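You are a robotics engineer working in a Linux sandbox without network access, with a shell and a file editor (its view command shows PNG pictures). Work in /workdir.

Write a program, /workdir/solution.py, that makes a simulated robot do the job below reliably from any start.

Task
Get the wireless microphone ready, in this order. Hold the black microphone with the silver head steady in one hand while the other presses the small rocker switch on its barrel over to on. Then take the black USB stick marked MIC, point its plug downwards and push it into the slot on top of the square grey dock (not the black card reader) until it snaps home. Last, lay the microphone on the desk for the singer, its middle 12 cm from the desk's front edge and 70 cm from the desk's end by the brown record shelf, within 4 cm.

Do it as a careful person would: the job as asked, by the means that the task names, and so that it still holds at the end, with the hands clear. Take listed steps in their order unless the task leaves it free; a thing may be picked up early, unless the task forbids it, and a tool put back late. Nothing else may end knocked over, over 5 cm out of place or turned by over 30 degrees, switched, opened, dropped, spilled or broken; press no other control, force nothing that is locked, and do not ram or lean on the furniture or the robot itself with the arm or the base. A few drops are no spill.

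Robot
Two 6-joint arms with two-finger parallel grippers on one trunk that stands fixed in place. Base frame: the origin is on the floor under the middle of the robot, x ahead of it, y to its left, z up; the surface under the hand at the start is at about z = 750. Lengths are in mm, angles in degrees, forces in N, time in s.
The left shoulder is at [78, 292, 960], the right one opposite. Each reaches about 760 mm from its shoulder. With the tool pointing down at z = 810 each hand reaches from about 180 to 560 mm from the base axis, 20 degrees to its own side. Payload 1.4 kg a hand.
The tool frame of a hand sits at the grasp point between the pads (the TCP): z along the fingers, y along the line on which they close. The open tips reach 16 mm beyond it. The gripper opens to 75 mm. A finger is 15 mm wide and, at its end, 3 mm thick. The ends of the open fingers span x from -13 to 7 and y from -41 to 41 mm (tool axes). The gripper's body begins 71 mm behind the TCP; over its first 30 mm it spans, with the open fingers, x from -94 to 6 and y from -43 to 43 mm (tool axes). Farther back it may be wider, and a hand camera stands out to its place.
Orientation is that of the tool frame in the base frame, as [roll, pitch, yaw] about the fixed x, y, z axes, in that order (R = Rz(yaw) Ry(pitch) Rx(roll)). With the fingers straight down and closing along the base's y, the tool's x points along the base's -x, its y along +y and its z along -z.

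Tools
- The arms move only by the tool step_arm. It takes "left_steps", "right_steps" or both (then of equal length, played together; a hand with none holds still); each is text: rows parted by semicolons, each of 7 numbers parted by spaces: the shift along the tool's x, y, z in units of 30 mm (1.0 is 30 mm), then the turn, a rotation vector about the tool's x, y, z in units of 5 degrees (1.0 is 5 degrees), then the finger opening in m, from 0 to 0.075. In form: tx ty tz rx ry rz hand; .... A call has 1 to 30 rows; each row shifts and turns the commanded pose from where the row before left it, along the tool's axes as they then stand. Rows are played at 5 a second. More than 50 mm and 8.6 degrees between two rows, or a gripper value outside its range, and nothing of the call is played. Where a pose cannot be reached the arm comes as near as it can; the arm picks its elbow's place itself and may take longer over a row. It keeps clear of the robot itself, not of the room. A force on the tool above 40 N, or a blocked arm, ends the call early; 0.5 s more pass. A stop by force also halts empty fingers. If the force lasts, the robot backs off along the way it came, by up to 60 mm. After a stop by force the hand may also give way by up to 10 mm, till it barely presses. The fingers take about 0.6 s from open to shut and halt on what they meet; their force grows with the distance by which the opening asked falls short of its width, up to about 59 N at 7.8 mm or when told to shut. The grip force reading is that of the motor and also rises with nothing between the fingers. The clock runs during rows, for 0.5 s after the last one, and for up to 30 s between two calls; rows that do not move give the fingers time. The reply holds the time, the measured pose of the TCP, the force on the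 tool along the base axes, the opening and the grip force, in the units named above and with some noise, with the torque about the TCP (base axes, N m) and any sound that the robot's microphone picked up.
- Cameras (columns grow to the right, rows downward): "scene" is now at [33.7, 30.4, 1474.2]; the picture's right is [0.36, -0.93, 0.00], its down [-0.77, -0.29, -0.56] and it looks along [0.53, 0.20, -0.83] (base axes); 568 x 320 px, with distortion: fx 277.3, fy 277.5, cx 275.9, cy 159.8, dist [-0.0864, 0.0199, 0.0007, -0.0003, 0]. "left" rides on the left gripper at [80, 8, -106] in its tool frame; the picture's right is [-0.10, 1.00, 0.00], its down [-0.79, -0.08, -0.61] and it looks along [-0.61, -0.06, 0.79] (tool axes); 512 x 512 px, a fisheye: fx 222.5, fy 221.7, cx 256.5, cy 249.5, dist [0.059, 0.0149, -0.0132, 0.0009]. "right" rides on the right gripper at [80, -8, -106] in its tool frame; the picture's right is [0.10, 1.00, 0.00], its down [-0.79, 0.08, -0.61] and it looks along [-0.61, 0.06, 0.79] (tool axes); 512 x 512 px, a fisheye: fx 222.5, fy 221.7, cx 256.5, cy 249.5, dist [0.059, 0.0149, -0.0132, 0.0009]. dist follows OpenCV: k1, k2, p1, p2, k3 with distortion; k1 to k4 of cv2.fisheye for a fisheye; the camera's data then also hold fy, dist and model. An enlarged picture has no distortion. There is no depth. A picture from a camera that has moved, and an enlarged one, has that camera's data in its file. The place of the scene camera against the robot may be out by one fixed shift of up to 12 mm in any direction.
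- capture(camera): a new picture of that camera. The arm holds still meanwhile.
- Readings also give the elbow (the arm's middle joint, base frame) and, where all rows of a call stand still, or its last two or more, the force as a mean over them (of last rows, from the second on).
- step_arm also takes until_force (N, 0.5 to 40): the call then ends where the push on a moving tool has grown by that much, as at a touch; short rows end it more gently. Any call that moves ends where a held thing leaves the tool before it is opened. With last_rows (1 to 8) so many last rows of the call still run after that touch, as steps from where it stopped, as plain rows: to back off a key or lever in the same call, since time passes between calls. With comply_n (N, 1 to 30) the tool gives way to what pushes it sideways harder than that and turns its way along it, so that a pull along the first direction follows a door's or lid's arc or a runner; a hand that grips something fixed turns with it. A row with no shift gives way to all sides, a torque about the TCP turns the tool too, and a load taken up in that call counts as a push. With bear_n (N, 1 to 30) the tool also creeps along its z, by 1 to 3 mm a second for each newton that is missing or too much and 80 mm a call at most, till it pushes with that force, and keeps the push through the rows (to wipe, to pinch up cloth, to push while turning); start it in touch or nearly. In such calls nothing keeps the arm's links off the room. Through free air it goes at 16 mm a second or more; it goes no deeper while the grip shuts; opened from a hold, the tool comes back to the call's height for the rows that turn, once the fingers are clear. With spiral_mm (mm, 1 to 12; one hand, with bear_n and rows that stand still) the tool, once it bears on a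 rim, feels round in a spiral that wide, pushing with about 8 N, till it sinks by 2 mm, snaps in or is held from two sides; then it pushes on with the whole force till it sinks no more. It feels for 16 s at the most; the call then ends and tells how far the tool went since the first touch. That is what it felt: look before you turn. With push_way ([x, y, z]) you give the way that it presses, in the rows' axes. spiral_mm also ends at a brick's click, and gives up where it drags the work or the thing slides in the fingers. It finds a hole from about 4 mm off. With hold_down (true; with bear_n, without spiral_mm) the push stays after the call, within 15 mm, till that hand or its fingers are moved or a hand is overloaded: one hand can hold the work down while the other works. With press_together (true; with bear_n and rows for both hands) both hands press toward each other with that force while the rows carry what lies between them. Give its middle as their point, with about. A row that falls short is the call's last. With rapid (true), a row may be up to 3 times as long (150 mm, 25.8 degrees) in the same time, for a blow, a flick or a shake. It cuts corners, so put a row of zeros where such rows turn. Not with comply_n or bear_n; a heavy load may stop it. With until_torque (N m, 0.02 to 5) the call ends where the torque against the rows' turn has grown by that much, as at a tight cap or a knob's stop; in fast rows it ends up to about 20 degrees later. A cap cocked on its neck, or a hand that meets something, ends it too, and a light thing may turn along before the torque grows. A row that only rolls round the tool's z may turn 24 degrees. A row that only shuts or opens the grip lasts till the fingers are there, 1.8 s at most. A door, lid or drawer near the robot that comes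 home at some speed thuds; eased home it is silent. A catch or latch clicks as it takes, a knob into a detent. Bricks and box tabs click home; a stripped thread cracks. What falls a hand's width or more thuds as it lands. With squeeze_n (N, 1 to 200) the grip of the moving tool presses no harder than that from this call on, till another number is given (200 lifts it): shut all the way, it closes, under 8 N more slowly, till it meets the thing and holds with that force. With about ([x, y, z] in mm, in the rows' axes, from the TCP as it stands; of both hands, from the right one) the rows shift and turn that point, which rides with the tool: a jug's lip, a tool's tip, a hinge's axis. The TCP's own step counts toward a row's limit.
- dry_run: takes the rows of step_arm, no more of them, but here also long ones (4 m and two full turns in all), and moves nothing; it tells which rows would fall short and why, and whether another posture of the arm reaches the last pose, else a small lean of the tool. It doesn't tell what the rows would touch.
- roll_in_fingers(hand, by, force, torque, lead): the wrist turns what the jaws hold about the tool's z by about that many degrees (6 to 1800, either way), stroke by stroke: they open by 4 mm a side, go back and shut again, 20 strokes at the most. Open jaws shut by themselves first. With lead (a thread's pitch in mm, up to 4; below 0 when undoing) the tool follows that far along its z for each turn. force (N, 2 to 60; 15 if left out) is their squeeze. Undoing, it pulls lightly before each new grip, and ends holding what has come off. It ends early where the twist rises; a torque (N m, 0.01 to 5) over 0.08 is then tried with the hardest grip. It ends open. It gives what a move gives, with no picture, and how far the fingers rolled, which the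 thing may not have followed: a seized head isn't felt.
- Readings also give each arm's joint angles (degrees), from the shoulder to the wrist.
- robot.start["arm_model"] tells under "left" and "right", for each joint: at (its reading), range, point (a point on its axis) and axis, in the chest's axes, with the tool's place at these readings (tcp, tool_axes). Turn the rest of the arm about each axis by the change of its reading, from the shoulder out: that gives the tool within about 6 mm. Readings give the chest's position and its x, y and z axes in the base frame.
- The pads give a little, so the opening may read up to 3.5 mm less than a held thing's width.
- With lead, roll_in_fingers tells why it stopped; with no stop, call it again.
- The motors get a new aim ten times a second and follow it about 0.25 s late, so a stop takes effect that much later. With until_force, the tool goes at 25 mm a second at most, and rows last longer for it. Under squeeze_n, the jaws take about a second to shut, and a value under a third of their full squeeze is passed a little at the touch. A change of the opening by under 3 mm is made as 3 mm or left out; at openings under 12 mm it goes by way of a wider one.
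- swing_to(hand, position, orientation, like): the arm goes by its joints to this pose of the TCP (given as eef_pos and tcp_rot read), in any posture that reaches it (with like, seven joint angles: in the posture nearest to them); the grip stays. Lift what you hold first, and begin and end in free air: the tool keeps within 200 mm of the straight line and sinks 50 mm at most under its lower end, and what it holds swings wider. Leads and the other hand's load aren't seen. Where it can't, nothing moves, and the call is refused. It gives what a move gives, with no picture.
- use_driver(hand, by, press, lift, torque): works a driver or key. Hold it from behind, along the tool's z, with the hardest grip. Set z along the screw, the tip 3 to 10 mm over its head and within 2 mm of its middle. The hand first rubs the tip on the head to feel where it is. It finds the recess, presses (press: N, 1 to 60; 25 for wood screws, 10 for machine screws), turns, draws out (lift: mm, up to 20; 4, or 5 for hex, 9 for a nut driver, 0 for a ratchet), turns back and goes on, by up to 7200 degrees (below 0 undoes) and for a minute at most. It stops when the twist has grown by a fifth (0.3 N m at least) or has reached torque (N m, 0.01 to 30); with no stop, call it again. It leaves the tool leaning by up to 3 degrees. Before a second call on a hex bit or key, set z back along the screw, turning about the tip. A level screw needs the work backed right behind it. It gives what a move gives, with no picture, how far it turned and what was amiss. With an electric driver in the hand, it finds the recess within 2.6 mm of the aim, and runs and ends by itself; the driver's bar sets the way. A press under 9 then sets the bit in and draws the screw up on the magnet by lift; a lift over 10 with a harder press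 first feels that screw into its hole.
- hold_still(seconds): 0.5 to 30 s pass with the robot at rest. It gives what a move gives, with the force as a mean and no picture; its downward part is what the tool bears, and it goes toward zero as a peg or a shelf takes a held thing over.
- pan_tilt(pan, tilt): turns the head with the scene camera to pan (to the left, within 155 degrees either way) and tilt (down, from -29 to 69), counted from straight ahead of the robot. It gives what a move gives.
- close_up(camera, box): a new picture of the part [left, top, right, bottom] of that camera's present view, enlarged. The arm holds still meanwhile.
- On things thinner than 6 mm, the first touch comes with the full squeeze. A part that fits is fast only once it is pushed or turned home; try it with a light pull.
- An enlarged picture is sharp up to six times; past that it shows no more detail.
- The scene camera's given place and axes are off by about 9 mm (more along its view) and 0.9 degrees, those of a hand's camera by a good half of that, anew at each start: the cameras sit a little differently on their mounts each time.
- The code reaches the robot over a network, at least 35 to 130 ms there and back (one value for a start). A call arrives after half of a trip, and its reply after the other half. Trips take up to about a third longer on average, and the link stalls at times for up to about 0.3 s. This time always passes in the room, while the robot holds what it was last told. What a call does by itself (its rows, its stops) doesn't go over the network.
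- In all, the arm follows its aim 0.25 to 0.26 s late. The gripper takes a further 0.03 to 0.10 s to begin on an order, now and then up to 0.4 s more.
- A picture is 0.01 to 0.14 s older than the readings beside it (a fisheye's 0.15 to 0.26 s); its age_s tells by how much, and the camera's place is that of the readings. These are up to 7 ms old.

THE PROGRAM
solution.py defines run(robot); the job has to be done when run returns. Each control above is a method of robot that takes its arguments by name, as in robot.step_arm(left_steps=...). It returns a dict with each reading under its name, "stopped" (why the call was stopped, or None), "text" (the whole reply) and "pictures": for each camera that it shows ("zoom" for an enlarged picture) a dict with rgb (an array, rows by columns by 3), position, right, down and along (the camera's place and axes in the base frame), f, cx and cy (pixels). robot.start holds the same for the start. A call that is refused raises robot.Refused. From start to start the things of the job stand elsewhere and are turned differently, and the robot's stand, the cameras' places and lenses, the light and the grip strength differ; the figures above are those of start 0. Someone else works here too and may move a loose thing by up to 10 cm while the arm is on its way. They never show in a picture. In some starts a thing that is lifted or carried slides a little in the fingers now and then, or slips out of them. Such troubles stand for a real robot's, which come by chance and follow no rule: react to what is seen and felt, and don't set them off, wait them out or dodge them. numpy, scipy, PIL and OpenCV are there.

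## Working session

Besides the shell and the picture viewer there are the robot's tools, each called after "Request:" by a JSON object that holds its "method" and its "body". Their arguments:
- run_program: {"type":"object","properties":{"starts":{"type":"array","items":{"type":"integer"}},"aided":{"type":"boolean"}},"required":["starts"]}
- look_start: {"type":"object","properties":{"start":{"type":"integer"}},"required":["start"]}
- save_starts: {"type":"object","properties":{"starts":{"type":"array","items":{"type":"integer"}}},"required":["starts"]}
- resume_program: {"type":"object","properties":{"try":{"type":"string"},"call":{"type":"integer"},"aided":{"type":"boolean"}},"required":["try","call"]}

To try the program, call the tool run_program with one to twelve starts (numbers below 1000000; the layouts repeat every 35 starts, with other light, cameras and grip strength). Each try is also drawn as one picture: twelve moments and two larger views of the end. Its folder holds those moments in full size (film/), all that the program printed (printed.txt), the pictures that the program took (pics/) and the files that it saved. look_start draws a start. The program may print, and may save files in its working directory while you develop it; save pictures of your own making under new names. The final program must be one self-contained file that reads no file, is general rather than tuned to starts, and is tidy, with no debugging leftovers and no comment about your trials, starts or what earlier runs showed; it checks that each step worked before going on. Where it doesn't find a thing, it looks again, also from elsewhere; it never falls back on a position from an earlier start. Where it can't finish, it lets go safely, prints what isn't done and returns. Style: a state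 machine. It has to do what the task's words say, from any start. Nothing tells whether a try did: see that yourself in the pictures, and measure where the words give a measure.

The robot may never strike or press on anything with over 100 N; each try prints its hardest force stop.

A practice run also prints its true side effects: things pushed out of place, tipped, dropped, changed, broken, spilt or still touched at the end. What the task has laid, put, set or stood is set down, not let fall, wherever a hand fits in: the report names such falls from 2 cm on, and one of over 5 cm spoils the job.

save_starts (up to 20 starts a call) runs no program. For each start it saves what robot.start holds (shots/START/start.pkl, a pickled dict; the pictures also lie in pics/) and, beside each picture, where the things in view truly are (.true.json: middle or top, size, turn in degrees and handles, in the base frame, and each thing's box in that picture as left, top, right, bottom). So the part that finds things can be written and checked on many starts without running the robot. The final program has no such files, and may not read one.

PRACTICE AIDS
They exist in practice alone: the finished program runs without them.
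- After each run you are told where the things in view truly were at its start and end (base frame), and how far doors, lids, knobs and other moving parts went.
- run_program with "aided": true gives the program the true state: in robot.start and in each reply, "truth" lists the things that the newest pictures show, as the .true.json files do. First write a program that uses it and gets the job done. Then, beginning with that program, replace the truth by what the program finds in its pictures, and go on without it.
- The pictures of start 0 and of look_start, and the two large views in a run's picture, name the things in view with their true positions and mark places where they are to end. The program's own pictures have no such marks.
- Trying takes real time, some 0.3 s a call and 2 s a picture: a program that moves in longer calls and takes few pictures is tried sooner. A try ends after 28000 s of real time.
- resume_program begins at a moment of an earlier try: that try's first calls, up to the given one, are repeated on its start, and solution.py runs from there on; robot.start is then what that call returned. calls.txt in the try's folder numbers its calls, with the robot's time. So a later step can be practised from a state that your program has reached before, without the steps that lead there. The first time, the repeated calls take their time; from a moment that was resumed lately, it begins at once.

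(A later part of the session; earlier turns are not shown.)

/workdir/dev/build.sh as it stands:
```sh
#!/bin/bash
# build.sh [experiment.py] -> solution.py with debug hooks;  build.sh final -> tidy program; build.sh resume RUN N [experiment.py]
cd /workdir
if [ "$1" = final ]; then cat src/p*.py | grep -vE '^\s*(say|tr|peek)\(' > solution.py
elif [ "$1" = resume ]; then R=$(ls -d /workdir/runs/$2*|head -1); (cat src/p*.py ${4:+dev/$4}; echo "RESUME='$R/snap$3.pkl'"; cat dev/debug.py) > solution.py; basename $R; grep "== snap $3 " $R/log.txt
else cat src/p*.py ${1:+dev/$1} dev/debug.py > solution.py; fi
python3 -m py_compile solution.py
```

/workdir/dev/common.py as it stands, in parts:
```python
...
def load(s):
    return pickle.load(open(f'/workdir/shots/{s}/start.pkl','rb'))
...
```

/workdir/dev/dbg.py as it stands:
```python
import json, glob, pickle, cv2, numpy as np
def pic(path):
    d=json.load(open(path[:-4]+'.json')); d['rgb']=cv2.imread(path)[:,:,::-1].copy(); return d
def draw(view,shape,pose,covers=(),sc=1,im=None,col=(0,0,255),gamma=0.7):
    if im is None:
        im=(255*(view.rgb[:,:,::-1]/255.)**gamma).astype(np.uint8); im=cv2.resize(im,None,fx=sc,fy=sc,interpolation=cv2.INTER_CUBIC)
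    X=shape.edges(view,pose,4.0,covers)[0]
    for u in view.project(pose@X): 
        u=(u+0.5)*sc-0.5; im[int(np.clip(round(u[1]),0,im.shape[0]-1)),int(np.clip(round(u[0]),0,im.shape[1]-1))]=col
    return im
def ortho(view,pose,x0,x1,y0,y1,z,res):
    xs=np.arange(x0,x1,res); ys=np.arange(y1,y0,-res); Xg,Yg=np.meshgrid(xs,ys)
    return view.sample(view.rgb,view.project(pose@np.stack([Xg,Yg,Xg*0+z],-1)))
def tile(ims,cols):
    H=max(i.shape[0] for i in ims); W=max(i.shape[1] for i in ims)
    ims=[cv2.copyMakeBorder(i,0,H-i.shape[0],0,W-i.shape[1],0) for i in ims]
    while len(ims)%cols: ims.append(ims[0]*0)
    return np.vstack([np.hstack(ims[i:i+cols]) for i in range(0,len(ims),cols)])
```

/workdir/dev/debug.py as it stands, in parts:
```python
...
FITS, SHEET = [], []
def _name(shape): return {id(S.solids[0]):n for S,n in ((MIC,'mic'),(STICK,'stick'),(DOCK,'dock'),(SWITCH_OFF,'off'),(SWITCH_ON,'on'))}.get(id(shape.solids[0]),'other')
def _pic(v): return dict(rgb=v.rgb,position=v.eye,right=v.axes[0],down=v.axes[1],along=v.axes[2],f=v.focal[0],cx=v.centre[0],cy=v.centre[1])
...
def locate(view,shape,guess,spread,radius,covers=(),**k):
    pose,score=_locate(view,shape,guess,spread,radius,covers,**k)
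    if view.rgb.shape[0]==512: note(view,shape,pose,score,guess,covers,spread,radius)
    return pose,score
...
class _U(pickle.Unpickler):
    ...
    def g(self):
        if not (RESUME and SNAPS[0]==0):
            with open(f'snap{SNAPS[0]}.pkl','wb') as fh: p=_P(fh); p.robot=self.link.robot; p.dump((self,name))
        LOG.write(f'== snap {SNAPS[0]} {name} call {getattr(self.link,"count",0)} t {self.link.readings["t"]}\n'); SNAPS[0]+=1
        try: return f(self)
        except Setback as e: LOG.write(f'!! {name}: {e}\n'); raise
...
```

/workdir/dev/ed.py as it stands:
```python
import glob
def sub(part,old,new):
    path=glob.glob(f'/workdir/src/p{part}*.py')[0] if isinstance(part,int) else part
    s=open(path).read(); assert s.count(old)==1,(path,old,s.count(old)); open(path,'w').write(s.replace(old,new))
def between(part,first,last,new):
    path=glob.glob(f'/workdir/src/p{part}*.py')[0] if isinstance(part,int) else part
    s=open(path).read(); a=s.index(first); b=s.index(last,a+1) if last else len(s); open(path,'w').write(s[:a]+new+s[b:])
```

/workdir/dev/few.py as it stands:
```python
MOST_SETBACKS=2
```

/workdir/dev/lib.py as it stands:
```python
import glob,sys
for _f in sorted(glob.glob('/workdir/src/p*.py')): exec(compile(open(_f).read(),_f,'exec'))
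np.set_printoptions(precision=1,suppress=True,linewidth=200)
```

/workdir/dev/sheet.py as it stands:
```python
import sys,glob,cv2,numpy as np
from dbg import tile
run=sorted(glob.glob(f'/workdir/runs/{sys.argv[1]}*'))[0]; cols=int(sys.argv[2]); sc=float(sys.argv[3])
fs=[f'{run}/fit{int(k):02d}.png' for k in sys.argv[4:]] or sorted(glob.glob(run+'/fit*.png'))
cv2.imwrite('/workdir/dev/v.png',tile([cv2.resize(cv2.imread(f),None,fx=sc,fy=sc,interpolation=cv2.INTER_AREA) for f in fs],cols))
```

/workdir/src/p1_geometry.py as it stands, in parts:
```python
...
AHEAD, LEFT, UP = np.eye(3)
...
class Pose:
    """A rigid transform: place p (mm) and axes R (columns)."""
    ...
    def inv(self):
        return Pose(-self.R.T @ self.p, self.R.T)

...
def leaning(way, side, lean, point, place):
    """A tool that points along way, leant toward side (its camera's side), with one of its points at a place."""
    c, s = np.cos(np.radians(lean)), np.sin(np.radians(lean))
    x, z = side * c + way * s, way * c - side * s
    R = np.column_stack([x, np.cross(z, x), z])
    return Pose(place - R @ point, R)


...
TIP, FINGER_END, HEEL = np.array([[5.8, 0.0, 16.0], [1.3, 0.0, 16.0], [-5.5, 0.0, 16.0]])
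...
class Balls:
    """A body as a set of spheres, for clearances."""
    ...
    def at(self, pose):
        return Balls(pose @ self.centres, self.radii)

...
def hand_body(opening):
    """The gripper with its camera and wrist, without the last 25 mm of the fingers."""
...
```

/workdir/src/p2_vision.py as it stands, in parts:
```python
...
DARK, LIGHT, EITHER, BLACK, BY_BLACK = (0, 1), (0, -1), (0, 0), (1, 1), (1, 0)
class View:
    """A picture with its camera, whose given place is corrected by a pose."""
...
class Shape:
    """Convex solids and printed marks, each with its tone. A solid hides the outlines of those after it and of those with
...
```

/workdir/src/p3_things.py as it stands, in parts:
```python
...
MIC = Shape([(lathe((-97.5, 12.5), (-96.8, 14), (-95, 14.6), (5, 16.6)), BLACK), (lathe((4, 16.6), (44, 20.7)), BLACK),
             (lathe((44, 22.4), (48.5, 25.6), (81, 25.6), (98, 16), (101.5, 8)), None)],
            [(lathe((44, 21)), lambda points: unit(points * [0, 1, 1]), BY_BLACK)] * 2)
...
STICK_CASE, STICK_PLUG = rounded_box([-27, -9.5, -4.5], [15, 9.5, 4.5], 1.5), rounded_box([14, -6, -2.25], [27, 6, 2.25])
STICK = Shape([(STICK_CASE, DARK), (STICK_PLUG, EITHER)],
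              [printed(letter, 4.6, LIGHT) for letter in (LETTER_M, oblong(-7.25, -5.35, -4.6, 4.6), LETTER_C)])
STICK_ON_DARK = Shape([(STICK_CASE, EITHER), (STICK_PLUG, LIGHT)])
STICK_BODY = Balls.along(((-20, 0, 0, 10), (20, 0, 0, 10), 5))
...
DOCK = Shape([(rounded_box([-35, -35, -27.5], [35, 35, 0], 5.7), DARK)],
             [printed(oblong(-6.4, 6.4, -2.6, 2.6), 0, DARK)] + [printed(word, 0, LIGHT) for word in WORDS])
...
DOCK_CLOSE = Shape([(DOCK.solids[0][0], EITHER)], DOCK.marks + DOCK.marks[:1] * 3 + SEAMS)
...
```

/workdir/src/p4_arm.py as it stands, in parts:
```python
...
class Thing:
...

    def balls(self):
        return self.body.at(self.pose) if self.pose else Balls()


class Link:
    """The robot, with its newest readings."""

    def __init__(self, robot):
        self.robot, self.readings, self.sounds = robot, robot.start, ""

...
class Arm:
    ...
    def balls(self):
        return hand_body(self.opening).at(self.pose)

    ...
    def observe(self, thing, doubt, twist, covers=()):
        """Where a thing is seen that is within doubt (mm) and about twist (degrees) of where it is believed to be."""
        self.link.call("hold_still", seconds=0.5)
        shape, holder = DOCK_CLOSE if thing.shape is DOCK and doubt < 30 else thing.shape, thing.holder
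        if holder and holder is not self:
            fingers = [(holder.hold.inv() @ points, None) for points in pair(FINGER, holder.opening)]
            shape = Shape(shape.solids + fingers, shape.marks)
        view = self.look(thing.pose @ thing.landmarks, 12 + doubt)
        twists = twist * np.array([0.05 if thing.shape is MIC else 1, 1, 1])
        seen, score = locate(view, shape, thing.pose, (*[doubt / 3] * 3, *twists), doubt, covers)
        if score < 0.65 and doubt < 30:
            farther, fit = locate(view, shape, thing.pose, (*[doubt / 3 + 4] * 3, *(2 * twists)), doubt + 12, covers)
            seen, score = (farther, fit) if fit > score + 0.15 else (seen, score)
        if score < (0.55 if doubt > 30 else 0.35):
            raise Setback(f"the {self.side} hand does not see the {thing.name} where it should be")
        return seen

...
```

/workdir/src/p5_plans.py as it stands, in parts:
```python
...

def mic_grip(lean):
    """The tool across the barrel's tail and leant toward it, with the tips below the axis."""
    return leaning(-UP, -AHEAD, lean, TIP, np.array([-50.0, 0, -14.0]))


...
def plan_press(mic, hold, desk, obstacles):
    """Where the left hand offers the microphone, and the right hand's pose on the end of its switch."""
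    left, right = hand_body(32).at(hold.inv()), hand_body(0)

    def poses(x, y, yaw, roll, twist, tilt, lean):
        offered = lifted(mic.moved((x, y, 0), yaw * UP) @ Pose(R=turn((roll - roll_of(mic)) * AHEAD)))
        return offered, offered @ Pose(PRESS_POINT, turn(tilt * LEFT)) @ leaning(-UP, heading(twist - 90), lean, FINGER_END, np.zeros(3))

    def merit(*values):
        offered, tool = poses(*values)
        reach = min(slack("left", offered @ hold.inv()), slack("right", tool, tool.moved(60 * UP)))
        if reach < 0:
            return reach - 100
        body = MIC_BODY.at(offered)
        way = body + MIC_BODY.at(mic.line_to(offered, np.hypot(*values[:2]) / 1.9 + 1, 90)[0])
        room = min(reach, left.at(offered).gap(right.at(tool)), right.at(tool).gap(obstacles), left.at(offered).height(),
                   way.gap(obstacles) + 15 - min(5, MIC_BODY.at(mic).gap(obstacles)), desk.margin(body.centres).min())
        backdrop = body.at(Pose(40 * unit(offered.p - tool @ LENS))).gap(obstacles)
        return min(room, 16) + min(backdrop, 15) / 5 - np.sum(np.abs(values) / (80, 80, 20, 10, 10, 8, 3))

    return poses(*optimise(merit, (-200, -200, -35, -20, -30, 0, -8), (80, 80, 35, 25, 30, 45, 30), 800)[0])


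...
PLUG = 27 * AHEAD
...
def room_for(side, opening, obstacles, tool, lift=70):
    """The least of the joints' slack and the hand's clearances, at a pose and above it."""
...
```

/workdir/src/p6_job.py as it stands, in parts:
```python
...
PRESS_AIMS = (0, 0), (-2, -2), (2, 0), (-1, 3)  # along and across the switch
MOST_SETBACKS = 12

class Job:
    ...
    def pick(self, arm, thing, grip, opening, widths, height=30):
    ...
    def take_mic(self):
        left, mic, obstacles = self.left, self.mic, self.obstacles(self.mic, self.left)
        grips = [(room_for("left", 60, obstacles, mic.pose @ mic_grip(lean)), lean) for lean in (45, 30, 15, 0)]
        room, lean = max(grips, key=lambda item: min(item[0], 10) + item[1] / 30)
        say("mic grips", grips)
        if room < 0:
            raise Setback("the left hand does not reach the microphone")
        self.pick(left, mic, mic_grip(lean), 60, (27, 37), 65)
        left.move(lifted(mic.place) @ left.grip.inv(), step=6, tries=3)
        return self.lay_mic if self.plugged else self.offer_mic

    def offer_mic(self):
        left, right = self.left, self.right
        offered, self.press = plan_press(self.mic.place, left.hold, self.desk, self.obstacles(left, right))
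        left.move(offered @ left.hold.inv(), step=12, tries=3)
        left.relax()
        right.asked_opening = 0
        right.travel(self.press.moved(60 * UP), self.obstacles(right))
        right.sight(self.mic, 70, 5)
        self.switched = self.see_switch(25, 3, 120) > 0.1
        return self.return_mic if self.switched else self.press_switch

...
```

Request:
{"method": "resume_program", "body": {"try": "050_start5", "call": 28, "aided": true}}

```text
start 5: the program ran to its end; ended at 141 s after 68 calls; force stops 0; side effects: microphone is still touched; picture: runs/051_start5/film.png
truly, at the start (base frame, mm): wireless microphone middle [522.0, 101.0, 772.0], turned -135.0 degrees; microphone switch middle [516.0, 124.0, 787.0], turned to -10.0 degrees (shut -10.0, open 10.0); usb dock middle [586.0, -74.0, 766.0], turned 178.0 degrees; pitch wheel middle [382.0, -403.0, 790.0], turned to -0.0 degrees (shut -40.0, open 40.0); modulation wheel middle [361.0, -425.0, 790.0], turned to -0.0 degrees (shut 0.0, open 80.0); octave down button middle [425.0, -445.0, 807.0], slid to -0.0 (shut 0.0, open 2.0); volume slider middle [338.0, -447.0, 813.0], slid to 22.0 (shut 0.0, open 44.0); octave up button middle [405.0, -466.0, 807.0], slid to -0.0 (shut 0.0, open 2.0); usb stick middle [545.0, -240.0, 754.0], turned -65.0 degrees; midi keyboard power switch middle [382.0, -489.0, 808.0], turned to 10.0 degrees (shut -10.0, open 10.0); first octave c key middle [322.0, -477.0, 799.0], turned to -0.0 degrees (shut 0.0, open 3.0); usb stick middle [561.0, -351.0, 754.0], turned -73.0 degrees; usb stick middle [582.0, -306.0, 754.0], turned -35.0 degrees; usb stick middle [585.0, -259.0, 754.0], turned -56.0 degrees; first octave c sharp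 key middle [338.0, -508.0, 804.0], turned to -0.0 degrees (shut 0.0, open 3.0); first octave d key middle [305.0, -497.0, 799.0], turned to -0.0 degrees (shut 0.0, open 3.0)
truly, at the end (base frame, mm): wireless microphone middle [431.0, -27.0, 791.0], turned 112.0 degrees; microphone switch middle [428.0, -8.0, 812.0], turned to 10.0 degrees (shut -10.0, open 10.0); usb dock middle [586.0, -74.0, 766.0], turned 178.0 degrees; microphone receiver middle [410.0, -14.0, 754.0], turned -135.0 degrees; card reader middle [623.0, 13.0, 763.0], turned -133.0 degrees; reader cord middle [616.0, -71.0, 754.0]; usb stick middle [545.0, -240.0, 754.0], turned -65.0 degrees; usb stick middle [585.0, -259.0, 754.0], turned -56.0 degrees; usb stick middle [582.0, -306.0, 754.0], turned -35.0 degrees; usb stick middle [561.0, -351.0, 754.0], turned -73.0 degrees; top drawer unit drawer middle [751.0, 69.0, 503.0], slid to 0.0 (shut 0.0, open 455.0)
truly, parts that move: microphone switch turns from -10 (shut) to 10 (open) degrees: -10 at the start, -10 to 10 on the way, 10 at the end; pitch wheel turns from -40 (shut) to 40 (open) degrees: -0 at the start, -0 to -0 on the way, -0 at the end; modulation wheel turns from 0 (shut) to 80 (open) degrees: -0 at the start, -0 to -0 on the way, -0 at the end; octave down button slides from 0 (shut) to 2 (open) mm: -0 at the start, -0 to -0 on the way, -0 at the end; volume slider slides from 0 (shut) to 44 (open) mm: 22 at the start, 22 to 22 on the way, 22 at the end; octave up button slides from 0 (shut) to 2 (open) mm: -0 at the start, -0 to -0 on the way, -0 at the end; midi keyboard power switch turns from -10 (shut) to 10 (open) degrees: 10 at the start, 10 to 10 on the way, 10 at the end; first octave c key turns from 0 (shut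) to 3 (open) degrees: -0 at the start, -0 to -0 on the way, -0 at the end
done: switch the microphone on
NOT done: plug the MIC stick into the dock
NOT done: lay the microphone at the singer's place
```

```bash
cd /workdir && cat runs/051_start5/log.txt | cut -c1-200 | grep -v ' l n2'
```

```text
== snap 0 offer_mic call 28 t 60.6
   T microphone [432, -29, 812] yaw -86.0 tilt 78
29 65.3 l n15  [427.7, 27.2, 794.8] [168.5, 55.7, 89.2] F[2.3, -1.2, -4.5] o31.6/50.2 
30 66.5 l n3  [428.5, 28.0, 794.7] [168.3, 55.7, 89.1] F[-0.1, 0.4, -1.2] o31.6/49.8 
31 71.9 r n24  [430.3, -15.5, 903.9] [166.9, 8.5, -172.2] F[-2.3, -1.5, -0.1] o0.0/35.5 
   fit 0 mic 0.82 [-3.   6.7 -4.9] [-0.1  0.7  3.1]
   fit 1 mic 0.84 [-1.8  1.3  3.6] [2.2 0.5 1. ]
   fit 2 off 0.95 [-0.7  0.7 -0.5] [-1.7 11.7 -2. ]
   fit 3 on 0.29 [1.7 4.5 1. ] [-6.5 45.5 -8. ]
== snap 1 press_switch call 36 t 76.0
37 81.2 r n9  [432.9, -3.1, 866.4] [167.0, 7.7, -168.6] F[-2.4, -2.0, 0.4] o0.0/35.3 
   fit 4 mic 0.85 [-0.9 -0.3  0.6] [1.1 0.3 0.7]
   fit 5 off 0.83 [-0.7  0.7 -0.8] [-0.1  0.4 -0. ]
   fit 6 on 0.53 [2.2 1.9 1.9] [-3.9 27.2 -4.2]
41 85.2 r n5  [431.8, -5.6, 853.1] [166.9, 7.7, -168.2] F[0.4, 0.4, 1.4] o0.0/35.5 
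   fit 7 mic 0.77 [ 1.8 -2.9  0.4] [-0.  0.  0.]
   fit 8 off 0.66 [-0.7  0.9 -0.5] [ 0.  -0.3  0.1]
   fit 9 on 0.18 [-0.5  1.3 -0.4] [ 0.2 -1.6  0.3]
45 88.2 r n2  [430.2, -7.2, 848.4] [167.1, 7.4, -167.9] F[0.9, 2.0, 2.1] o0.0/35.6 
46 89.2 r n2  [430.5, -7.9, 848.3] [167.1, 7.4, -167.9] F[-2.7, -0.5, -0.3] o0.0/35.1 
# tip [-0.3 -0.9  5.3]
47 91.0 r n6  [430.1, -6.8, 843.7] [166.4, 7.5, -167.8] F[2.3, 1.4, 2.0] o0.0/35.4 
   fit 10 mic 0.79 [ 1.  -1.7 -0.2] [ 1.4  0.1 -0.5]
# contact (0.7, 0.2) False [-19.5  -5.8  23.6]
   fit 11 mic 0.78 [-0.5 -3.3 -0.6] [ 3.   0.4 -0.7]
# contact (1.2, 0.7) False [-19.6  -5.   22.9]
   T microphone [429, -28, 803] yaw -98.0 tilt 85
   fit 12 mic 0.73 [-0.9 -4.6 -2.8] [ 5.   0.6 -1.2]
# contact (1.6, 1.3) False [-19.3  -5.   23. ]
   fit 13 mic 0.67 [-1.5 -4.6 -3.5] [ 6.4  0.6 -2.4]
# contact (2.0, 1.9) False [-16.4  -4.3  22. ]
   fit 14 mic 0.43 [-3.2 -5.  -2. ] [ 3.1 -0.1 -3.8]
   fit 15 mic 0.72 [-0.8 -4.  -8.3] [12.5  1.8 -0.5]
# contact (2.5, 2.4) False [-13.6  -5.2  22.6]
   T microphone [429, -27, 795] yaw 125.0 tilt 94
# pressed (2.5, 2.4) true [429.0, -27.0, 795.0] tilt 94 roll -2 yaw -80 sw [426.0, -7.0, 814.0] -8.9 | believed [438.3 -29.9 802.9] pitch 8 roll -4 yaw -81 sw [436.1  -6.1 818.7]
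65 110.6 r n8  [430.0, -2.1, 875.9] [167.2, 7.5, -168.0] F[0.6, -0.9, -1.3] o0.0/35.4 
   fit 16 mic 0.81 [ 1.3  0.9 -9.6] [11.6  1.7 -0.3]
   fit 17 off 0.92 [-0.3  0.4 -0.1] [ 0.3 -1.5 -0.1]
   fit 18 on 0.31 [1.1 2.1 0.9] [ 1.5 -8.7 -0.7]
== snap 2 press_switch call 68 t 111.7
69 115.0 r n6  [428.1, -10.0, 857.1] [166.8, 7.5, -169.6] F[4.4, 3.9, -0.7] o0.0/36.0 
   fit 19 mic 0.85 [ 1.9 -2.5  0.1] [1.6 0.2 0.7]
   fit 20 off 0.90 [-0.9  0.7 -0.5] [-0.4  2.2  0.2]
   fit 21 on 0.34 [ 0.2 -0.6 -0. ] [-4.4 24.8  2.4]
73 119.0 r n5  [429.6, -11.3, 842.8] [166.8, 7.6, -168.9] F[-1.5, 0.5, 1.7] o0.0/35.2 
   fit 22 mic 0.79 [-0.4 -0.8  0.7] [ 0.  -0.   0.1]
   fit 23 off 0.93 [-0.6  0.3 -0.1] [ 0.3 -1.9 -0.2]
   fit 24 on 0.28 [-0.5  0.7 -0.4] [ 0.3 -1.6 -0.1]
77 122.0 r n2  [428.0, -12.3, 839.3] [166.9, 7.4, -168.9] F[0.3, 1.0, 1.1] o0.0/35.1 
# tip [-2.2 -2.4  5.3]
78 123.8 r n6  [427.3, -10.7, 834.5] [166.9, 7.8, -168.5] F[2.7, 1.6, 2.6] o0.0/35.6 
   fit 25 mic 0.76 [-2.3  0.3 -0.2] [ 1.3  0.3 -0.3]
# contact (0.7, 0.2) False [-17.9  -6.5  21.7]
   fit 26 mic 0.80 [-1.8 -0.4 -0.5] [ 1.6  0.3 -0.1]
# contact (1.2, 0.7) False [-18.3  -6.8  21.6]
   fit 27 mic 0.75 [-1.9 -1.8 -1.1] [ 1.8  0.4 -1. ]
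# contact (1.6, 1.3) False [-17.8  -6.3  21.2]
   fit 28 mic 0.75 [-1.8 -1.6 -3.1] [ 4.   0.8 -0.7]
# contact (2.0, 1.9) True [-13.6  -8.3  19.7]
# pressed (2.0, 1.9) true [429.0, -26.0, 789.0] tilt 100 roll -2 yaw -78 sw [426.0, -7.0, 810.0] 10.0 | believed [438.9 -30.1 790.5] pitch -6 roll -4 yaw -80 sw [436.6 -10.7 811.5]
93 138.3 r n8  [428.9, -14.6, 869.0] [167.1, 7.6, -168.5] F[0.0, 0.3, -1.4] o0.0/35.4 
   fit 29 mic 0.83 [ 1.9  0.7 -3.5] [6.2 1.  1. ]
   fit 30 off 0.29 [ 1.2 -0.   0.9] [ 1.7 -8.6 -1.9]
   fit 31 on 0.86 [0.4 0.8 0.4] [ 0.7 -3.7 -0.8]
== snap 3 return_mic call 96 t 139.3
```

```bash
cd /workdir/dev && cat > /tmp/ed1.py <<'EOF'
from ed import *
sub(5,'''def mic_grip(lean):
    """The tool across the barrel's tail and leant toward it, with the tips below the axis."""
    return leaning(-UP, -AHEAD, lean, TIP, np.array([-50.0, 0, -14.0]))''','''def mic_grip(lean, along):
    """The tool across the barrel and leant toward its tail, with the tips below the axis."""
    return leaning(-UP, -AHEAD, lean, TIP, np.array([along, 0, -14.0]))''')
sub(6,'''        grips = [(room_for("left", 60, obstacles, mic.pose @ mic_grip(lean)), lean) for lean in (45, 30, 15, 0)]
        room, lean = max(grips, key=lambda item: min(item[0], 10) + item[1] / 30)''','''        along = -10 if self.plugged else -50
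        grips = [(room_for("left", 60, obstacles, mic.pose @ mic_grip(lean, along)), lean) for lean in (45, 30, 15, 0)]
        room, lean = max(grips, key=lambda item: min(item[0], 10) - abs(item[1] - (15 if self.plugged else 45)) / 30)''')
sub(6,'self.pick(left, mic, mic_grip(lean), 60, (27, 37), 65)','self.pick(left, mic, mic_grip(lean, along), 60, (27, 40), 65)')
sub(6,'''        right.asked_opening = 0
''','''        right.asked_opening = PRESSING_GAP
''')
sub(6,'MOST_SETBACKS = 12','PRESSING_GAP = 3  # if the lower fingertip misses the end of the switch, the other one lands on it\nMOST_SETBACKS = 12')
sub(5,'hand_body(32).at(hold.inv()), hand_body(0)','hand_body(32).at(hold.inv()), hand_body(3)')
EOF
PYTHONPATH=. python3 /tmp/ed1.py && python3 sheet.py 044_start13 3 0.8 47 48 53 54 62 63; grep -n "fit 4[5-9]\|fit 5[0-4]\|snap 1[89]\|snap 2" ../runs/044_start13/log.txt | cut -c1-150
```

```text
12:== snap 2 gauge_cameras call 8 t 10.5
246:== snap 18 aim_stick call 208 t 370.2
253:   fit 45 other 0.75 [-2.2 -1.3  2.7] [-0.3 -1.1  1.6]
254:   fit 46 stick 0.96 [ 0.6  0.5 -0.4] [-1.8  1.1  0.2]
255:== snap 19 enter_slot call 218 t 384.3
259:   fit 47 stick 0.07 [-0.   0.  -0.1] [ 0.1 -0.  -0. ]
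260:   fit 48 stick 0.25 [4.6 1.  7.1] [-0.2  0.1 -0. ]
262:== snap 20 recover call 221 t 387.6
267:== snap 21 survey call 223 t 394.8
270:== snap 22 aim_stick call 227 t 397.1
271:   fit 49 stick 0.93 [ 0.1  0.2 -0.5] [-0.7  2.1  0.1]
274:   fit 50 dock 0.64 [-17.9  -2.9   5.7] [ 1.7 -2.   1.4]
277:   fit 51 other 0.72 [2.5 2.5 0.9] [ 0.2  2.  -2.2]
278:   fit 52 stick 0.98 [ 0.2 -0.2  0.4] [ 0.6 -0.2  0. ]
279:== snap 23 enter_slot call 237 t 413.7
284:   fit 53 stick 0.17 [ 0.1 -0.2 -0.3] [0.2 0.1 0. ]
285:   fit 54 stick 0.50 [ 6.7  2.3 11.9] [-0.1  0.   0. ]
309:== snap 24 withdraw_plug call 258 t 441.5
313:== snap 25 enter_slot call 261 t 445.6
335:== snap 26 straighten call 276 t 467.4
349:== snap 27 push_home call 282 t 476.4
358:== snap 28 leave_stick call 286 t 489.8
363:== snap 29 survey call 290 t 500.8
```

View /workdir/dev/v.png

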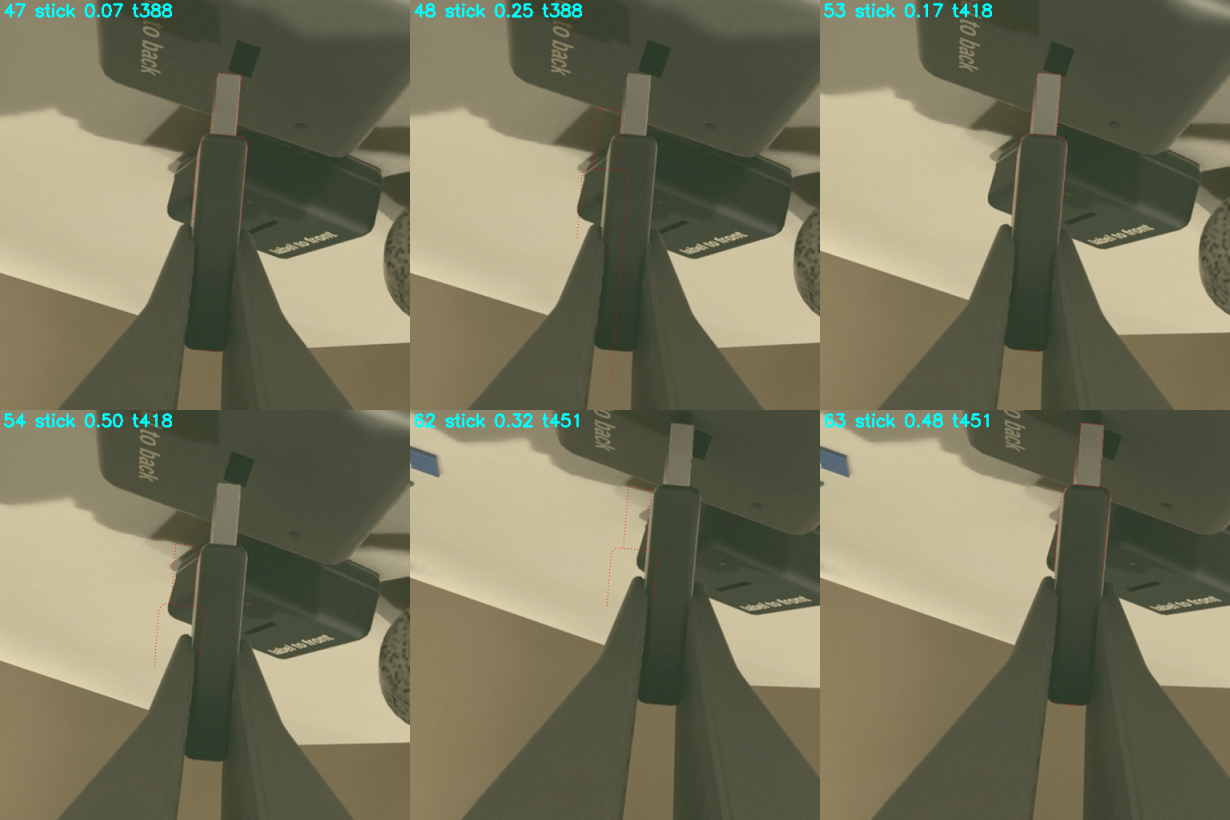

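```bash
cd /workdir/dev && cat > t39.py <<'EOF'
from lib import *
import pickle
P=lambda t:Pose(*t)
HELD=Shape([(STICK_CASE, EITHER), (STICK_PLUG, EITHER)], STICK.marks)
for run in sorted(glob.glob('/workdir/runs/04[1-6]*')):
    try: F=pickle.load(open(run+'/fits.pkl','rb'))
    except Exception: continue
    for a,f in enumerate(F):
        if f['name']=='stick' and f['radius'] is not None and f['radius']<=10:
            v=View(f['pic']); g=P(f['guess'])
            p0,s0=locate(v,STICK,g,f['spread'],f['radius'],f['covers'])
            p,s=locate(v,HELD,g,f['spread'],f['radius'],f['covers'])
            print(run[-11:],a,f['radius'],round(s0,2),round(s,2),g.R.T@(p0@PLUG-g@PLUG),g.R.T@(p@PLUG-g@PLUG))
EOF
python3 t39.py
```

```text
/041_start3 0 6 0.97 0.97 [-0.4 -1.1 -2.2] [-0.4 -1.1 -2.2]
/042_start3 0 6 0.97 0.97 [-0.3 -1.1 -2.4] [-0.3 -1.1 -2.3]
/042_start3 7 10 0.97 0.89 [ 5.2 -0.   4.6] [3.2 0.1 2.1]
/042_start3 10 6 0.81 0.95 [ 1.2  0.5 -0.7] [ 0.8  0.4 -1.2]
/042_start3 11 3 0.37 0.51 [0.4 0.3 0.6] [0.4 0.2 0.6]
/042_start3 19 3 0.33 0.43 [-0.  -0.2  0. ] [-0.  -0.1  0. ]
/042_start3 28 3 0.5 0.67 [ 2.4 -0.2 -0.7] [ 2.4 -0.2 -0.7]
/042_start3 36 3 0.52 0.71 [-0.4  0.1  2.4] [-0.4 -0.   2.4]
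/042_start3 45 3 0.56 0.69 [0.9 0.4 0.6] [0.9 0.4 0.6]
/042_start3 53 3 0.53 0.66 [-0.2  0.4 -0. ] [-0.2  0.4 -0. ]
/043_start3 0 6 0.97 0.97 [-0.5 -1.  -2.2] [-0.5 -1.  -2.2]
/043_start3 9 10 0.98 0.98 [ 1.  -0.1  1.2] [ 0.9 -0.1  1.1]
/043_start3 12 6 0.96 0.95 [-0.7  0.4 -0.5] [-0.6  0.4 -0.4]
/043_start3 13 3 0.6 0.71 [ 0.4 -0.3  0.2] [ 0.2 -0.3 -0.1]
/044_start1 83 10 0.95 0.95 [-1.  -0.6 -9.8] [-1.  -0.6 -9.8]
/044_start1 86 6 0.92 0.94 [-0.6  0.4 -0.2] [-0.6  0.4 -0.2]
/044_start1 87 3 0.87 0.95 [-0.   0.1 -0.1] [-0.   0.1 -0.1]
/044_start1 94 3 0.81 0.92 [ 0.  -0.3 -0. ] [ 0.  -0.3 -0. ]
044_start13 36 6 0.97 0.97 [-0.9 -0.3 -2.9] [-0.9 -0.3 -2.8]
044_start13 43 10 0.71 0.66 [-1.5 -3.6  0.5] [-1.4 -2.8  0.5]
044_start13 46 6 0.96 0.95 [ 0.4  0.3 -0.2] [ 0.4  0.3 -0.2]
044_start13 47 3 0.07 0.95 [ 0.  -0.1  0.1] [0. 0. 0.]
044_start13 49 10 0.93 0.95 [0.3 0.7 0.2] [0.3 0.7 0.2]
044_start13 52 6 0.98 0.98 [-0.5 -0.2 -0.2] [-0.4  0.  -0.2]
044_start13 53 3 0.17 0.93 [ 0.3 -0.1 -0.1] [0.3 0.  0. ]
044_start13 62 3 0.32 0.35 [-0.5  0.   0.1] [-0.5 -0.  -0.3]
```

```bash
cd /workdir/dev && cat > /tmp/ed1.py <<'EOF'
from ed import *
sub(3,'STICK_ON_DARK = ','STICK_CLOSE = Shape([(STICK_CASE, EITHER), (STICK_PLUG, EITHER)], STICK.marks)\nSTICK_ON_DARK = ')
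sub(4,'''    def balls(self):
        return self.body.at(self.pose) if self.pose else Balls()
''','''    def balls(self):
        return self.body.at(self.pose) if self.pose else Balls()

    def outline(self, doubt):
        """The shape to fit. Once its place is nearly known, edges count whatever is behind them."""
        if self.shape is DOCK and doubt < 30:
            return DOCK_CLOSE
        return STICK_CLOSE if self.shape is STICK and doubt < 8 else self.shape
''')
sub(4,'shape, holder = DOCK_CLOSE if thing.shape is DOCK and doubt < 30 else thing.shape, thing.holder','shape, holder = thing.outline(doubt), thing.holder')
sub(4,'if fit > score + 0.15 else','if fit > max(score + 0.15, 0.6) else')
sub('/workdir/dev/debug.py',"((MIC,'mic'),(STICK,'stick'),(DOCK,'dock'),","((MIC,'mic'),(STICK,'stick'),(STICK_CLOSE,'stick'),(DOCK,'dock'),")
EOF
PYTHONPATH=. python3 /tmp/ed1.py && cd .. && dev/build.sh few.py
```

```text
(no output)
```

Request:
{"method": "run_program", "body": {"starts": [5,13,0,10], "aided": true}}

```text
start 5: the program ran to its end; ended at 441 s after 277 calls; force stops 0; side effects: none; picture: runs/052_start5/film.png
truly, at the start (base frame, mm): wireless microphone middle [522.0, 101.0, 772.0], turned -135.0 degrees; microphone switch middle [516.0, 124.0, 787.0], turned to -10.0 degrees (shut -10.0, open 10.0); usb dock middle [586.0, -74.0, 766.0], turned 178.0 degrees; pitch wheel middle [382.0, -403.0, 790.0], turned to -0.0 degrees (shut -40.0, open 40.0); modulation wheel middle [361.0, -425.0, 790.0], turned to -0.0 degrees (shut 0.0, open 80.0); octave down button middle [425.0, -445.0, 807.0], slid to -0.0 (shut 0.0, open 2.0); volume slider middle [338.0, -447.0, 813.0], slid to 22.0 (shut 0.0, open 44.0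); octave up button middle [405.0, -466.0, 807.0], slid to -0.0 (shut 0.0, open 2.0); usb stick middle [545.0, -240.0, 754.0], turned -65.0 degrees; midi keyboard power switch middle [382.0, -489.0, 808.0], turned to 10.0 degrees (shut -10.0, open 10.0); first octave c key middle [322.0, -477.0, 799.0], turned to -0.0 degrees (shut 0.0, open 3.0); usb stick middle [561.0, -351.0, 754.0], turned -73.0 degrees; usb stick middle [582.0, -306.0, 754.0], turned -35.0 degrees; usb stick middle [585.0, -259.0, 754.0], turned -56.0 degrees; first octave c sharp key middle [338.0, -508.0, 804.0], turned to -0.0 degrees (shut 0.0, open 3.0); first octave d key middle [305.0, -497.0, 799.0], turned to -0.0 degrees (shut 0.0, open 3.0)
truly, at the end (base frame, mm): wireless microphone middle [362.0, -83.0, 772.0], turned -135.0 degrees; microphone switch middle [357.0, -61.0, 787.0], turned to 10.0 degrees (shut -10.0, open 10.0); usb dock middle [590.0, -82.0, 766.0], turned 174.0 degrees; first octave f key middle [272.0, -528.0, 799.0], turned to -0.0 degrees (shut 0.0, open 3.0); first octave g key middle [255.0, -547.0, 799.0], turned to -0.0 degrees (shut 0.0, open 3.0); first octave e key middle [286.0, -515.0, 799.0], turned to -0.0 degrees (shut 0.0, open 3.0); first octave a key middle [237.0, -566.0, 799.0], turned to -0.0 degrees (shut 0.0, open 3.0); first octave f sharp key middle [289.0, -559.0, 804.0], turned to -0.0 degrees (shut 0.0, open 3.0); first octave d key middle [305.0, -497.0, 799.0], turned to -0.0 degrees (shut 0.0, open 3.0); first octave g sharp key middle [270.0, -579.0, 804.0], turned to -0.0 degrees (shut 0.0, open 3.0); first octave d sharp key middle [318.0, -529.0, 804.0], turned to -0.0 degrees (shut 0.0, open 3.0); first octave b key middle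 [219.0, -584.0, 799.0], turned to -0.0 degrees (shut 0.0, open 3.0); first octave a sharp key middle [251.0, -599.0, 804.0], turned to -0.0 degrees (shut 0.0, open 3.0); volume slider middle [338.0, -447.0, 813.0], slid to 22.0 (shut 0.0, open 44.0); first octave c key middle [322.0, -477.0, 799.0], turned to -0.0 degrees (shut 0.0, open 3.0); first octave c sharp key middle [338.0, -508.0, 804.0], turned to -0.0 degrees (shut 0.0, open 3.0)
truly, parts that move: microphone switch turns from -10 (shut) to 10 (open) degrees: -10 at the start, -10 to 10 on the way, 10 at the end; pitch wheel turns from -40 (shut) to 40 (open) degrees: -0 at the start, -0 to -0 on the way, -0 at the end; modulation wheel turns from 0 (shut) to 80 (open) degrees: -0 at the start, -0 to -0 on the way, -0 at the end; octave down button slides from 0 (shut) to 2 (open) mm: -0 at the start, -0 to -0 on the way, -0 at the end; volume slider slides from 0 (shut) to 44 (open) mm: 22 at the start, 22 to 22 on the way, 22 at the end; octave up button slides from 0 (shut) to 2 (open) mm: -0 at the start, -0 to -0 on the way, -0 at the end; midi keyboard power switch turns from -10 (shut) to 10 (open) degrees: 10 at the start, 10 to 10 on the way, 10 at the end; first octave c key turns from 0 (shut) to 3 (open) degrees: -0 at the start, -0 to -0 on the way, -0 at the end
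done: switch the microphone on
done: plug the MIC stick into the dock
done: lay the microphone at the singer's place

start 13: the program ran to its end; ended at 368 s after 210 calls; force stops 0; side effects: none; picture: runs/052_start13/film.png
truly, at the start (base frame, mm): wireless microphone middle [522.0, 31.0, 772.0], turned -135.0 degrees; usb dock middle [593.0, -174.0, 766.0], turned 63.0 degrees; microphone receiver middle [410.0, -85.0, 754.0], turned -135.0 degrees; pitch wheel middle [382.0, -474.0, 790.0], turned to -0.0 degrees (shut -40.0, open 40.0); usb stick middle [545.0, -310.0, 754.0], turned -65.0 degrees; modulation wheel middle [361.0, -495.0, 790.0], turned to -0.0 degrees (shut 0.0, open 80.0); volume slider middle [338.0, -518.0, 813.0], slid to 22.0 (shut 0.0, open 44.0); reader cord middle [578.0, -136.0, 754.0]; octave down button middle [425.0, -515.0, 807.0], slid to -0.0 (shut 0.0, open 2.0); usb stick middle [585.0, -330.0, 754.0], turned -57.0 degrees; first octave c key middle [323.0, -548.0, 799.0], turned to -0.0 degrees (shut 0.0, open 3.0); octave up button middle [405.0, -537.0, 807.0], slid to -0.0 (shut 0.0, open 2.0)
truly, at the end (base frame, mm): wireless microphone middle [385.0, -138.0, 772.0], turned -136.0 degrees; microphone switch middle [380.0, -116.0, 787.0], turned to 10.0 degrees (shut -10.0, open 10.0); usb dock middle [594.0, -166.0, 766.0], turned 68.0 degrees; desk front top [138.0, -421.0, 750.0], turned -135.0 degrees; volume slider middle [338.0, -518.0, 813.0], slid to 22.0 (shut 0.0, open 44.0); first octave d key middle [305.0, -568.0, 799.0], turned to -0.0 degrees (shut 0.0, open 3.0); first octave e key middle [286.0, -586.0, 799.0], turned to -0.0 degrees (shut 0.0, open 3.0); first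 octave c key middle [323.0, -548.0, 799.0], turned to -0.0 degrees (shut 0.0, open 3.0); first octave f key middle [272.0, -599.0, 799.0], turned to -0.0 degrees (shut 0.0, open 3.0); first octave g key middle [255.0, -618.0, 799.0], turned to -0.0 degrees (shut 0.0, open 3.0); first octave d sharp key middle [318.0, -600.0, 804.0], turned to -0.0 degrees (shut 0.0, open 3.0); first octave c sharp key middle [338.0, -579.0, 804.0], turned to -0.0 degrees (shut 0.0, open 3.0); first octave f sharp key middle [289.0, -630.0, 804.0], turned to -0.0 degrees (shut 0.0, open 3.0); first octave a key middle [237.0, -637.0, 799.0], turned to -0.0 degrees (shut 0.0, open 3.0); modulation wheel middle [361.0, -495.0, 790.0], turned to -0.0 degrees (shut 0.0, open 80.0); first octave g sharp key middle [270.0, -650.0, 804.0], turned to -0.0 degrees (shut 0.0, open 3.0)
truly, parts that move: pitch wheel turns from -40 (shut) to 40 (open) degrees: -0 at the start, -0 to -0 on the way, -0 at the end; modulation wheel turns from 0 (shut) to 80 (open) degrees: -0 at the start, -0 to -0 on the way, -0 at the end; volume slider slides from 0 (shut) to 44 (open) mm: 22 at the start, 22 to 22 on the way, 22 at the end; octave down button slides from 0 (shut) to 2 (open) mm: -0 at the start, -0 to -0 on the way, -0 at the end; first octave c key turns from 0 (shut) to 3 (open) degrees: -0 at the start, -0 to -0 on the way, -0 at the end; octave up button slides from 0 (shut) to 2 (open) mm: -0 at the start, -0 to -0 on the way, -0 at the end; first octave d key turns from 0 (shut) to 3 (open) degrees: -0 at the start, -0 to -0 on the way, -0 at the end; first octave e key turns from 0 (shut) to 3 (open) degrees: -0 at the start, -0 to -0 on the way, -0 at the end
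done: switch the microphone on
done: plug the MIC stick into the dock
done: lay the microphone at the singer's place

start 0: the program ran to its end; ended at 310 s after 195 calls; force stops 0; side effects: none; picture: runs/052_start0/film.png
truly, at the start (base frame, mm): wireless microphone middle [557.0, 137.0, 772.0], turned -135.0 degrees; microphone switch middle [552.0, 159.0, 787.0], turned to -10.0 degrees (shut -10.0, open 10.0); usb dock middle [638.0, -63.0, 766.0], turned 92.0 degrees; desk front top [173.0, -315.0, 750.0], turned -135.0 degrees; pitch wheel middle [417.0, -368.0, 790.0], turned to -0.0 degrees (shut -40.0, open 40.0); modulation wheel middle [396.0, -389.0, 790.0], turned to -0.0 degrees (shut 0.0, open 80.0); volume slider middle [374.0, -412.0, 813.0], slid to 22.0 (shut 0.0, open 44.0); octave down button middle [461.0, -409.0, 807.0], slid to -0.0 (shut 0.0, open 2.0); octave up button middle [440.0, -431.0, 807.0], slid to -0.0 (shut 0.0, open 2.0); first octave c key middle [358.0, -442.0, 799.0], turned to -0.0 degrees (shut 0.0, open 3.0); midi keyboard power switch middle [418.0, -454.0, 808.0], turned to 10.0 degrees (shut -10.0, open 10.0); first octave d key middle [341.0, -462.0, 799.0], turned to -0.0 degrees (shut 0.0, open 3.0); first octave c sharp key middle [373.0, -473.0, 804.0], turned to -0.0 degrees (shut 0.0, open 3.0); first octave e key middle [322.0, -480.0, 799.0], turned to -0.0 degrees (shut 0.0, open 3.0); first octave d sharp key middle [353.0, -494.0, 804.0], turned to -0.0 degrees (shut 0.0, open 3.0); first octave f key middle [307.0, -493.0, 799.0], turned to -0.0 degrees (shut 0.0, open 3.0)
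truly, at the end (base frame, mm): wireless microphone middle [408.0, -46.0, 772.0], turned -137.0 degrees; microphone switch middle [403.0, -23.0, 788.0], turned to 10.0 degrees (shut -10.0, open 10.0); usb dock middle [643.0, -70.0, 766.0], turned 87.0 degrees; desk front top [173.0, -315.0, 750.0], turned -135.0 degrees; first octave b key middle [254.0, -548.0, 799.0], turned to -0.0 degrees (shut 0.0, open 3.0); first octave a key middle [273.0, -531.0, 799.0], turned to -0.0 degrees (shut 0.0, open 3.0); second octave c key middle [242.0, -563.0, 799.0], turned to -0.0 degrees (shut 0.0, open 3.0); first octave g key middle [291.0, -512.0, 799.0], turned to -0.0 degrees (shut 0.0, open 3.0); first octave a sharp key middle [286.0, -564.0, 804.0], turned to -0.0 degrees (shut 0.0, open 3.0); first octave g sharp key middle [305.0, -544.0, 804.0], turned to -0.0 degrees (shut 0.0, open 3.0); second octave d key middle [224.0, -583.0, 799.0], turned to -0.0 degrees (shut 0.0, open 3.0); first octave f key middle [307.0, -493.0, 799.0], turned to -0.0 degrees (shut 0.0, open 3.0); second octave c sharp key middle [257.0, -594.0, 804.0], turned to -0.0 degrees (shut 0.0, open 3.0); first octave f sharp key middle [324.0, -524.0, 804.0], turned to -0.0 degrees (shut 0.0, open 3.0); first octave e key middle [322.0, -480.0, 799.0], turned to -0.0 degrees (shut 0.0, open 3.0); second octave e key middle [205.0, -601.0, 799.0], turned to -0.0 degrees (shut 0.0, open 3.0)
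truly, parts that move: microphone switch turns from -10 (shut) to 10 (open) degrees: -10 at the start, -10 to 10 on the way, 10 at the end; pitch wheel turns from -40 (shut) to 40 (open) degrees: -0 at the start, -0 to -0 on the way, -0 at the end; modulation wheel turns from 0 (shut) to 80 (open) degrees: -0 at the start, -0 to -0 on the way, -0 at the end; volume slider slides from 0 (shut) to 44 (open) mm: 22 at the start, 22 to 22 on the way, 22 at the end; octave down button slides from 0 (shut) to 2 (open) mm: -0 at the start, -0 to -0 on the way, -0 at the end; octave up button slides from 0 (shut) to 2 (open) mm: -0 at the start, -0 to -0 on the way, -0 at the end; first octave c key turns from 0 (shut) to 3 (open) degrees: -0 at the start, -0 to -0 on the way, -0 at the end; midi keyboard power switch turns from -10 (shut) to 10 (open) degrees: 10 at the start, 10 to 10 on the way, 10 at the end
done: switch the microphone on
done: plug the MIC stick into the dock
done: lay the microphone at the singer's place

start 10: the program ran to its end; ended at 402 s after 227 calls; force stops 0; side effects: none; picture: runs/052_start10/film.png
truly, at the start (base frame, mm): wireless microphone middle [522.0, 101.0, 772.0], turned -135.0 degrees; microphone switch middle [516.0, 124.0, 787.0], turned to -10.0 degrees (shut -10.0, open 10.0); usb dock middle [549.0, -119.0, 764.0], turned -49.0 degrees; pitch wheel middle [382.0, -403.0, 790.0], turned to -0.0 degrees (shut -40.0, open 40.0); modulation wheel middle [361.0, -425.0, 790.0], turned to -0.0 degrees (shut 0.0, open 80.0); octave down button middle [425.0, -445.0, 807.0], slid to -0.0 (shut 0.0, open 2.0); volume slider middle [338.0, -447.0, 813.0], slid to 22.0 (shut 0.0, open 44.0); octave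 up button middle [405.0, -466.0, 807.0], slid to -0.0 (shut 0.0, open 2.0); usb stick middle [545.0, -240.0, 754.0], turned -65.0 degrees; midi keyboard power switch middle [382.0, -489.0, 808.0], turned to 10.0 degrees (shut -10.0, open 10.0); usb stick middle [561.0, -351.0, 754.0], turned -73.0 degrees; first octave c key middle [322.0, -477.0, 799.0], turned to -0.0 degrees (shut 0.0, open 3.0); usb stick middle [582.0, -306.0, 754.0], turned -35.0 degrees; usb stick middle [585.0, -259.0, 754.0], turned -57.0 degrees; first octave c sharp key middle [338.0, -508.0, 804.0], turned to -0.0 degrees (shut 0.0, open 3.0); first octave d key middle [305.0, -497.0, 799.0], turned to -0.0 degrees (shut 0.0, open 3.0)
truly, at the end (base frame, mm): wireless microphone middle [365.0, -79.0, 772.0], turned -133.0 degrees; microphone switch middle [358.0, -57.0, 787.0], turned to 10.0 degrees (shut -10.0, open 10.0); usb dock middle [549.0, -116.0, 764.0], turned -49.0 degrees; first octave g key middle [255.0, -547.0, 799.0], turned to -0.0 degrees (shut 0.0, open 3.0); first octave f key middle [272.0, -528.0, 799.0], turned to -0.0 degrees (shut 0.0, open 3.0); first octave a key middle [237.0, -566.0, 799.0], turned to -0.0 degrees (shut 0.0, open 3.0); first octave g sharp key middle [270.0, -579.0, 804.0], turned to -0.0 degrees (shut 0.0, open 3.0); first octave f sharp key middle [289.0, -559.0, 804.0], turned to -0.0 degrees (shut 0.0, open 3.0); first octave e key middle [286.0, -515.0, 799.0], turned to -0.0 degrees (shut 0.0, open 3.0); first octave b key middle [219.0, -584.0, 799.0], turned to -0.0 degrees (shut 0.0, open 3.0); first octave a sharp key middle [251.0, -599.0, 804.0], turned to -0.0 degrees (shut 0.0, open 3.0); first octave d sharp key middle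 [318.0, -529.0, 804.0], turned to -0.0 degrees (shut 0.0, open 3.0); second octave c key middle [206.0, -598.0, 799.0], turned to -0.0 degrees (shut 0.0, open 3.0); first octave d key middle [305.0, -497.0, 799.0], turned to -0.0 degrees (shut 0.0, open 3.0); second octave c sharp key middle [222.0, -629.0, 804.0], turned to -0.0 degrees (shut 0.0, open 3.0); first octave c sharp key middle [338.0, -508.0, 804.0], turned to -0.0 degrees (shut 0.0, open 3.0)
truly, parts that move: microphone switch turns from -10 (shut) to 10 (open) degrees: -10 at the start, -10 to 10 on the way, 10 at the end; pitch wheel turns from -40 (shut) to 40 (open) degrees: -0 at the start, -0 to -0 on the way, -0 at the end; modulation wheel turns from 0 (shut) to 80 (open) degrees: -0 at the start, -0 to -0 on the way, -0 at the end; octave down button slides from 0 (shut) to 2 (open) mm: -0 at the start, -0 to -0 on the way, -0 at the end; volume slider slides from 0 (shut) to 44 (open) mm: 22 at the start, 22 to 22 on the way, 22 at the end; octave up button slides from 0 (shut) to 2 (open) mm: -0 at the start, -0 to -0 on the way, -0 at the end; midi keyboard power switch turns from -10 (shut) to 10 (open) degrees: 10 at the start, 10 to 10 on the way, 10 at the end; first octave c key turns from 0 (shut) to 3 (open) degrees: -0 at the start, -0 to -0 on the way, -0 at the end
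take_stick: neither hand reaches the MIC stick
done: switch the microphone on
done: plug the MIC stick into the dock
done: lay the microphone at the singer's place
```

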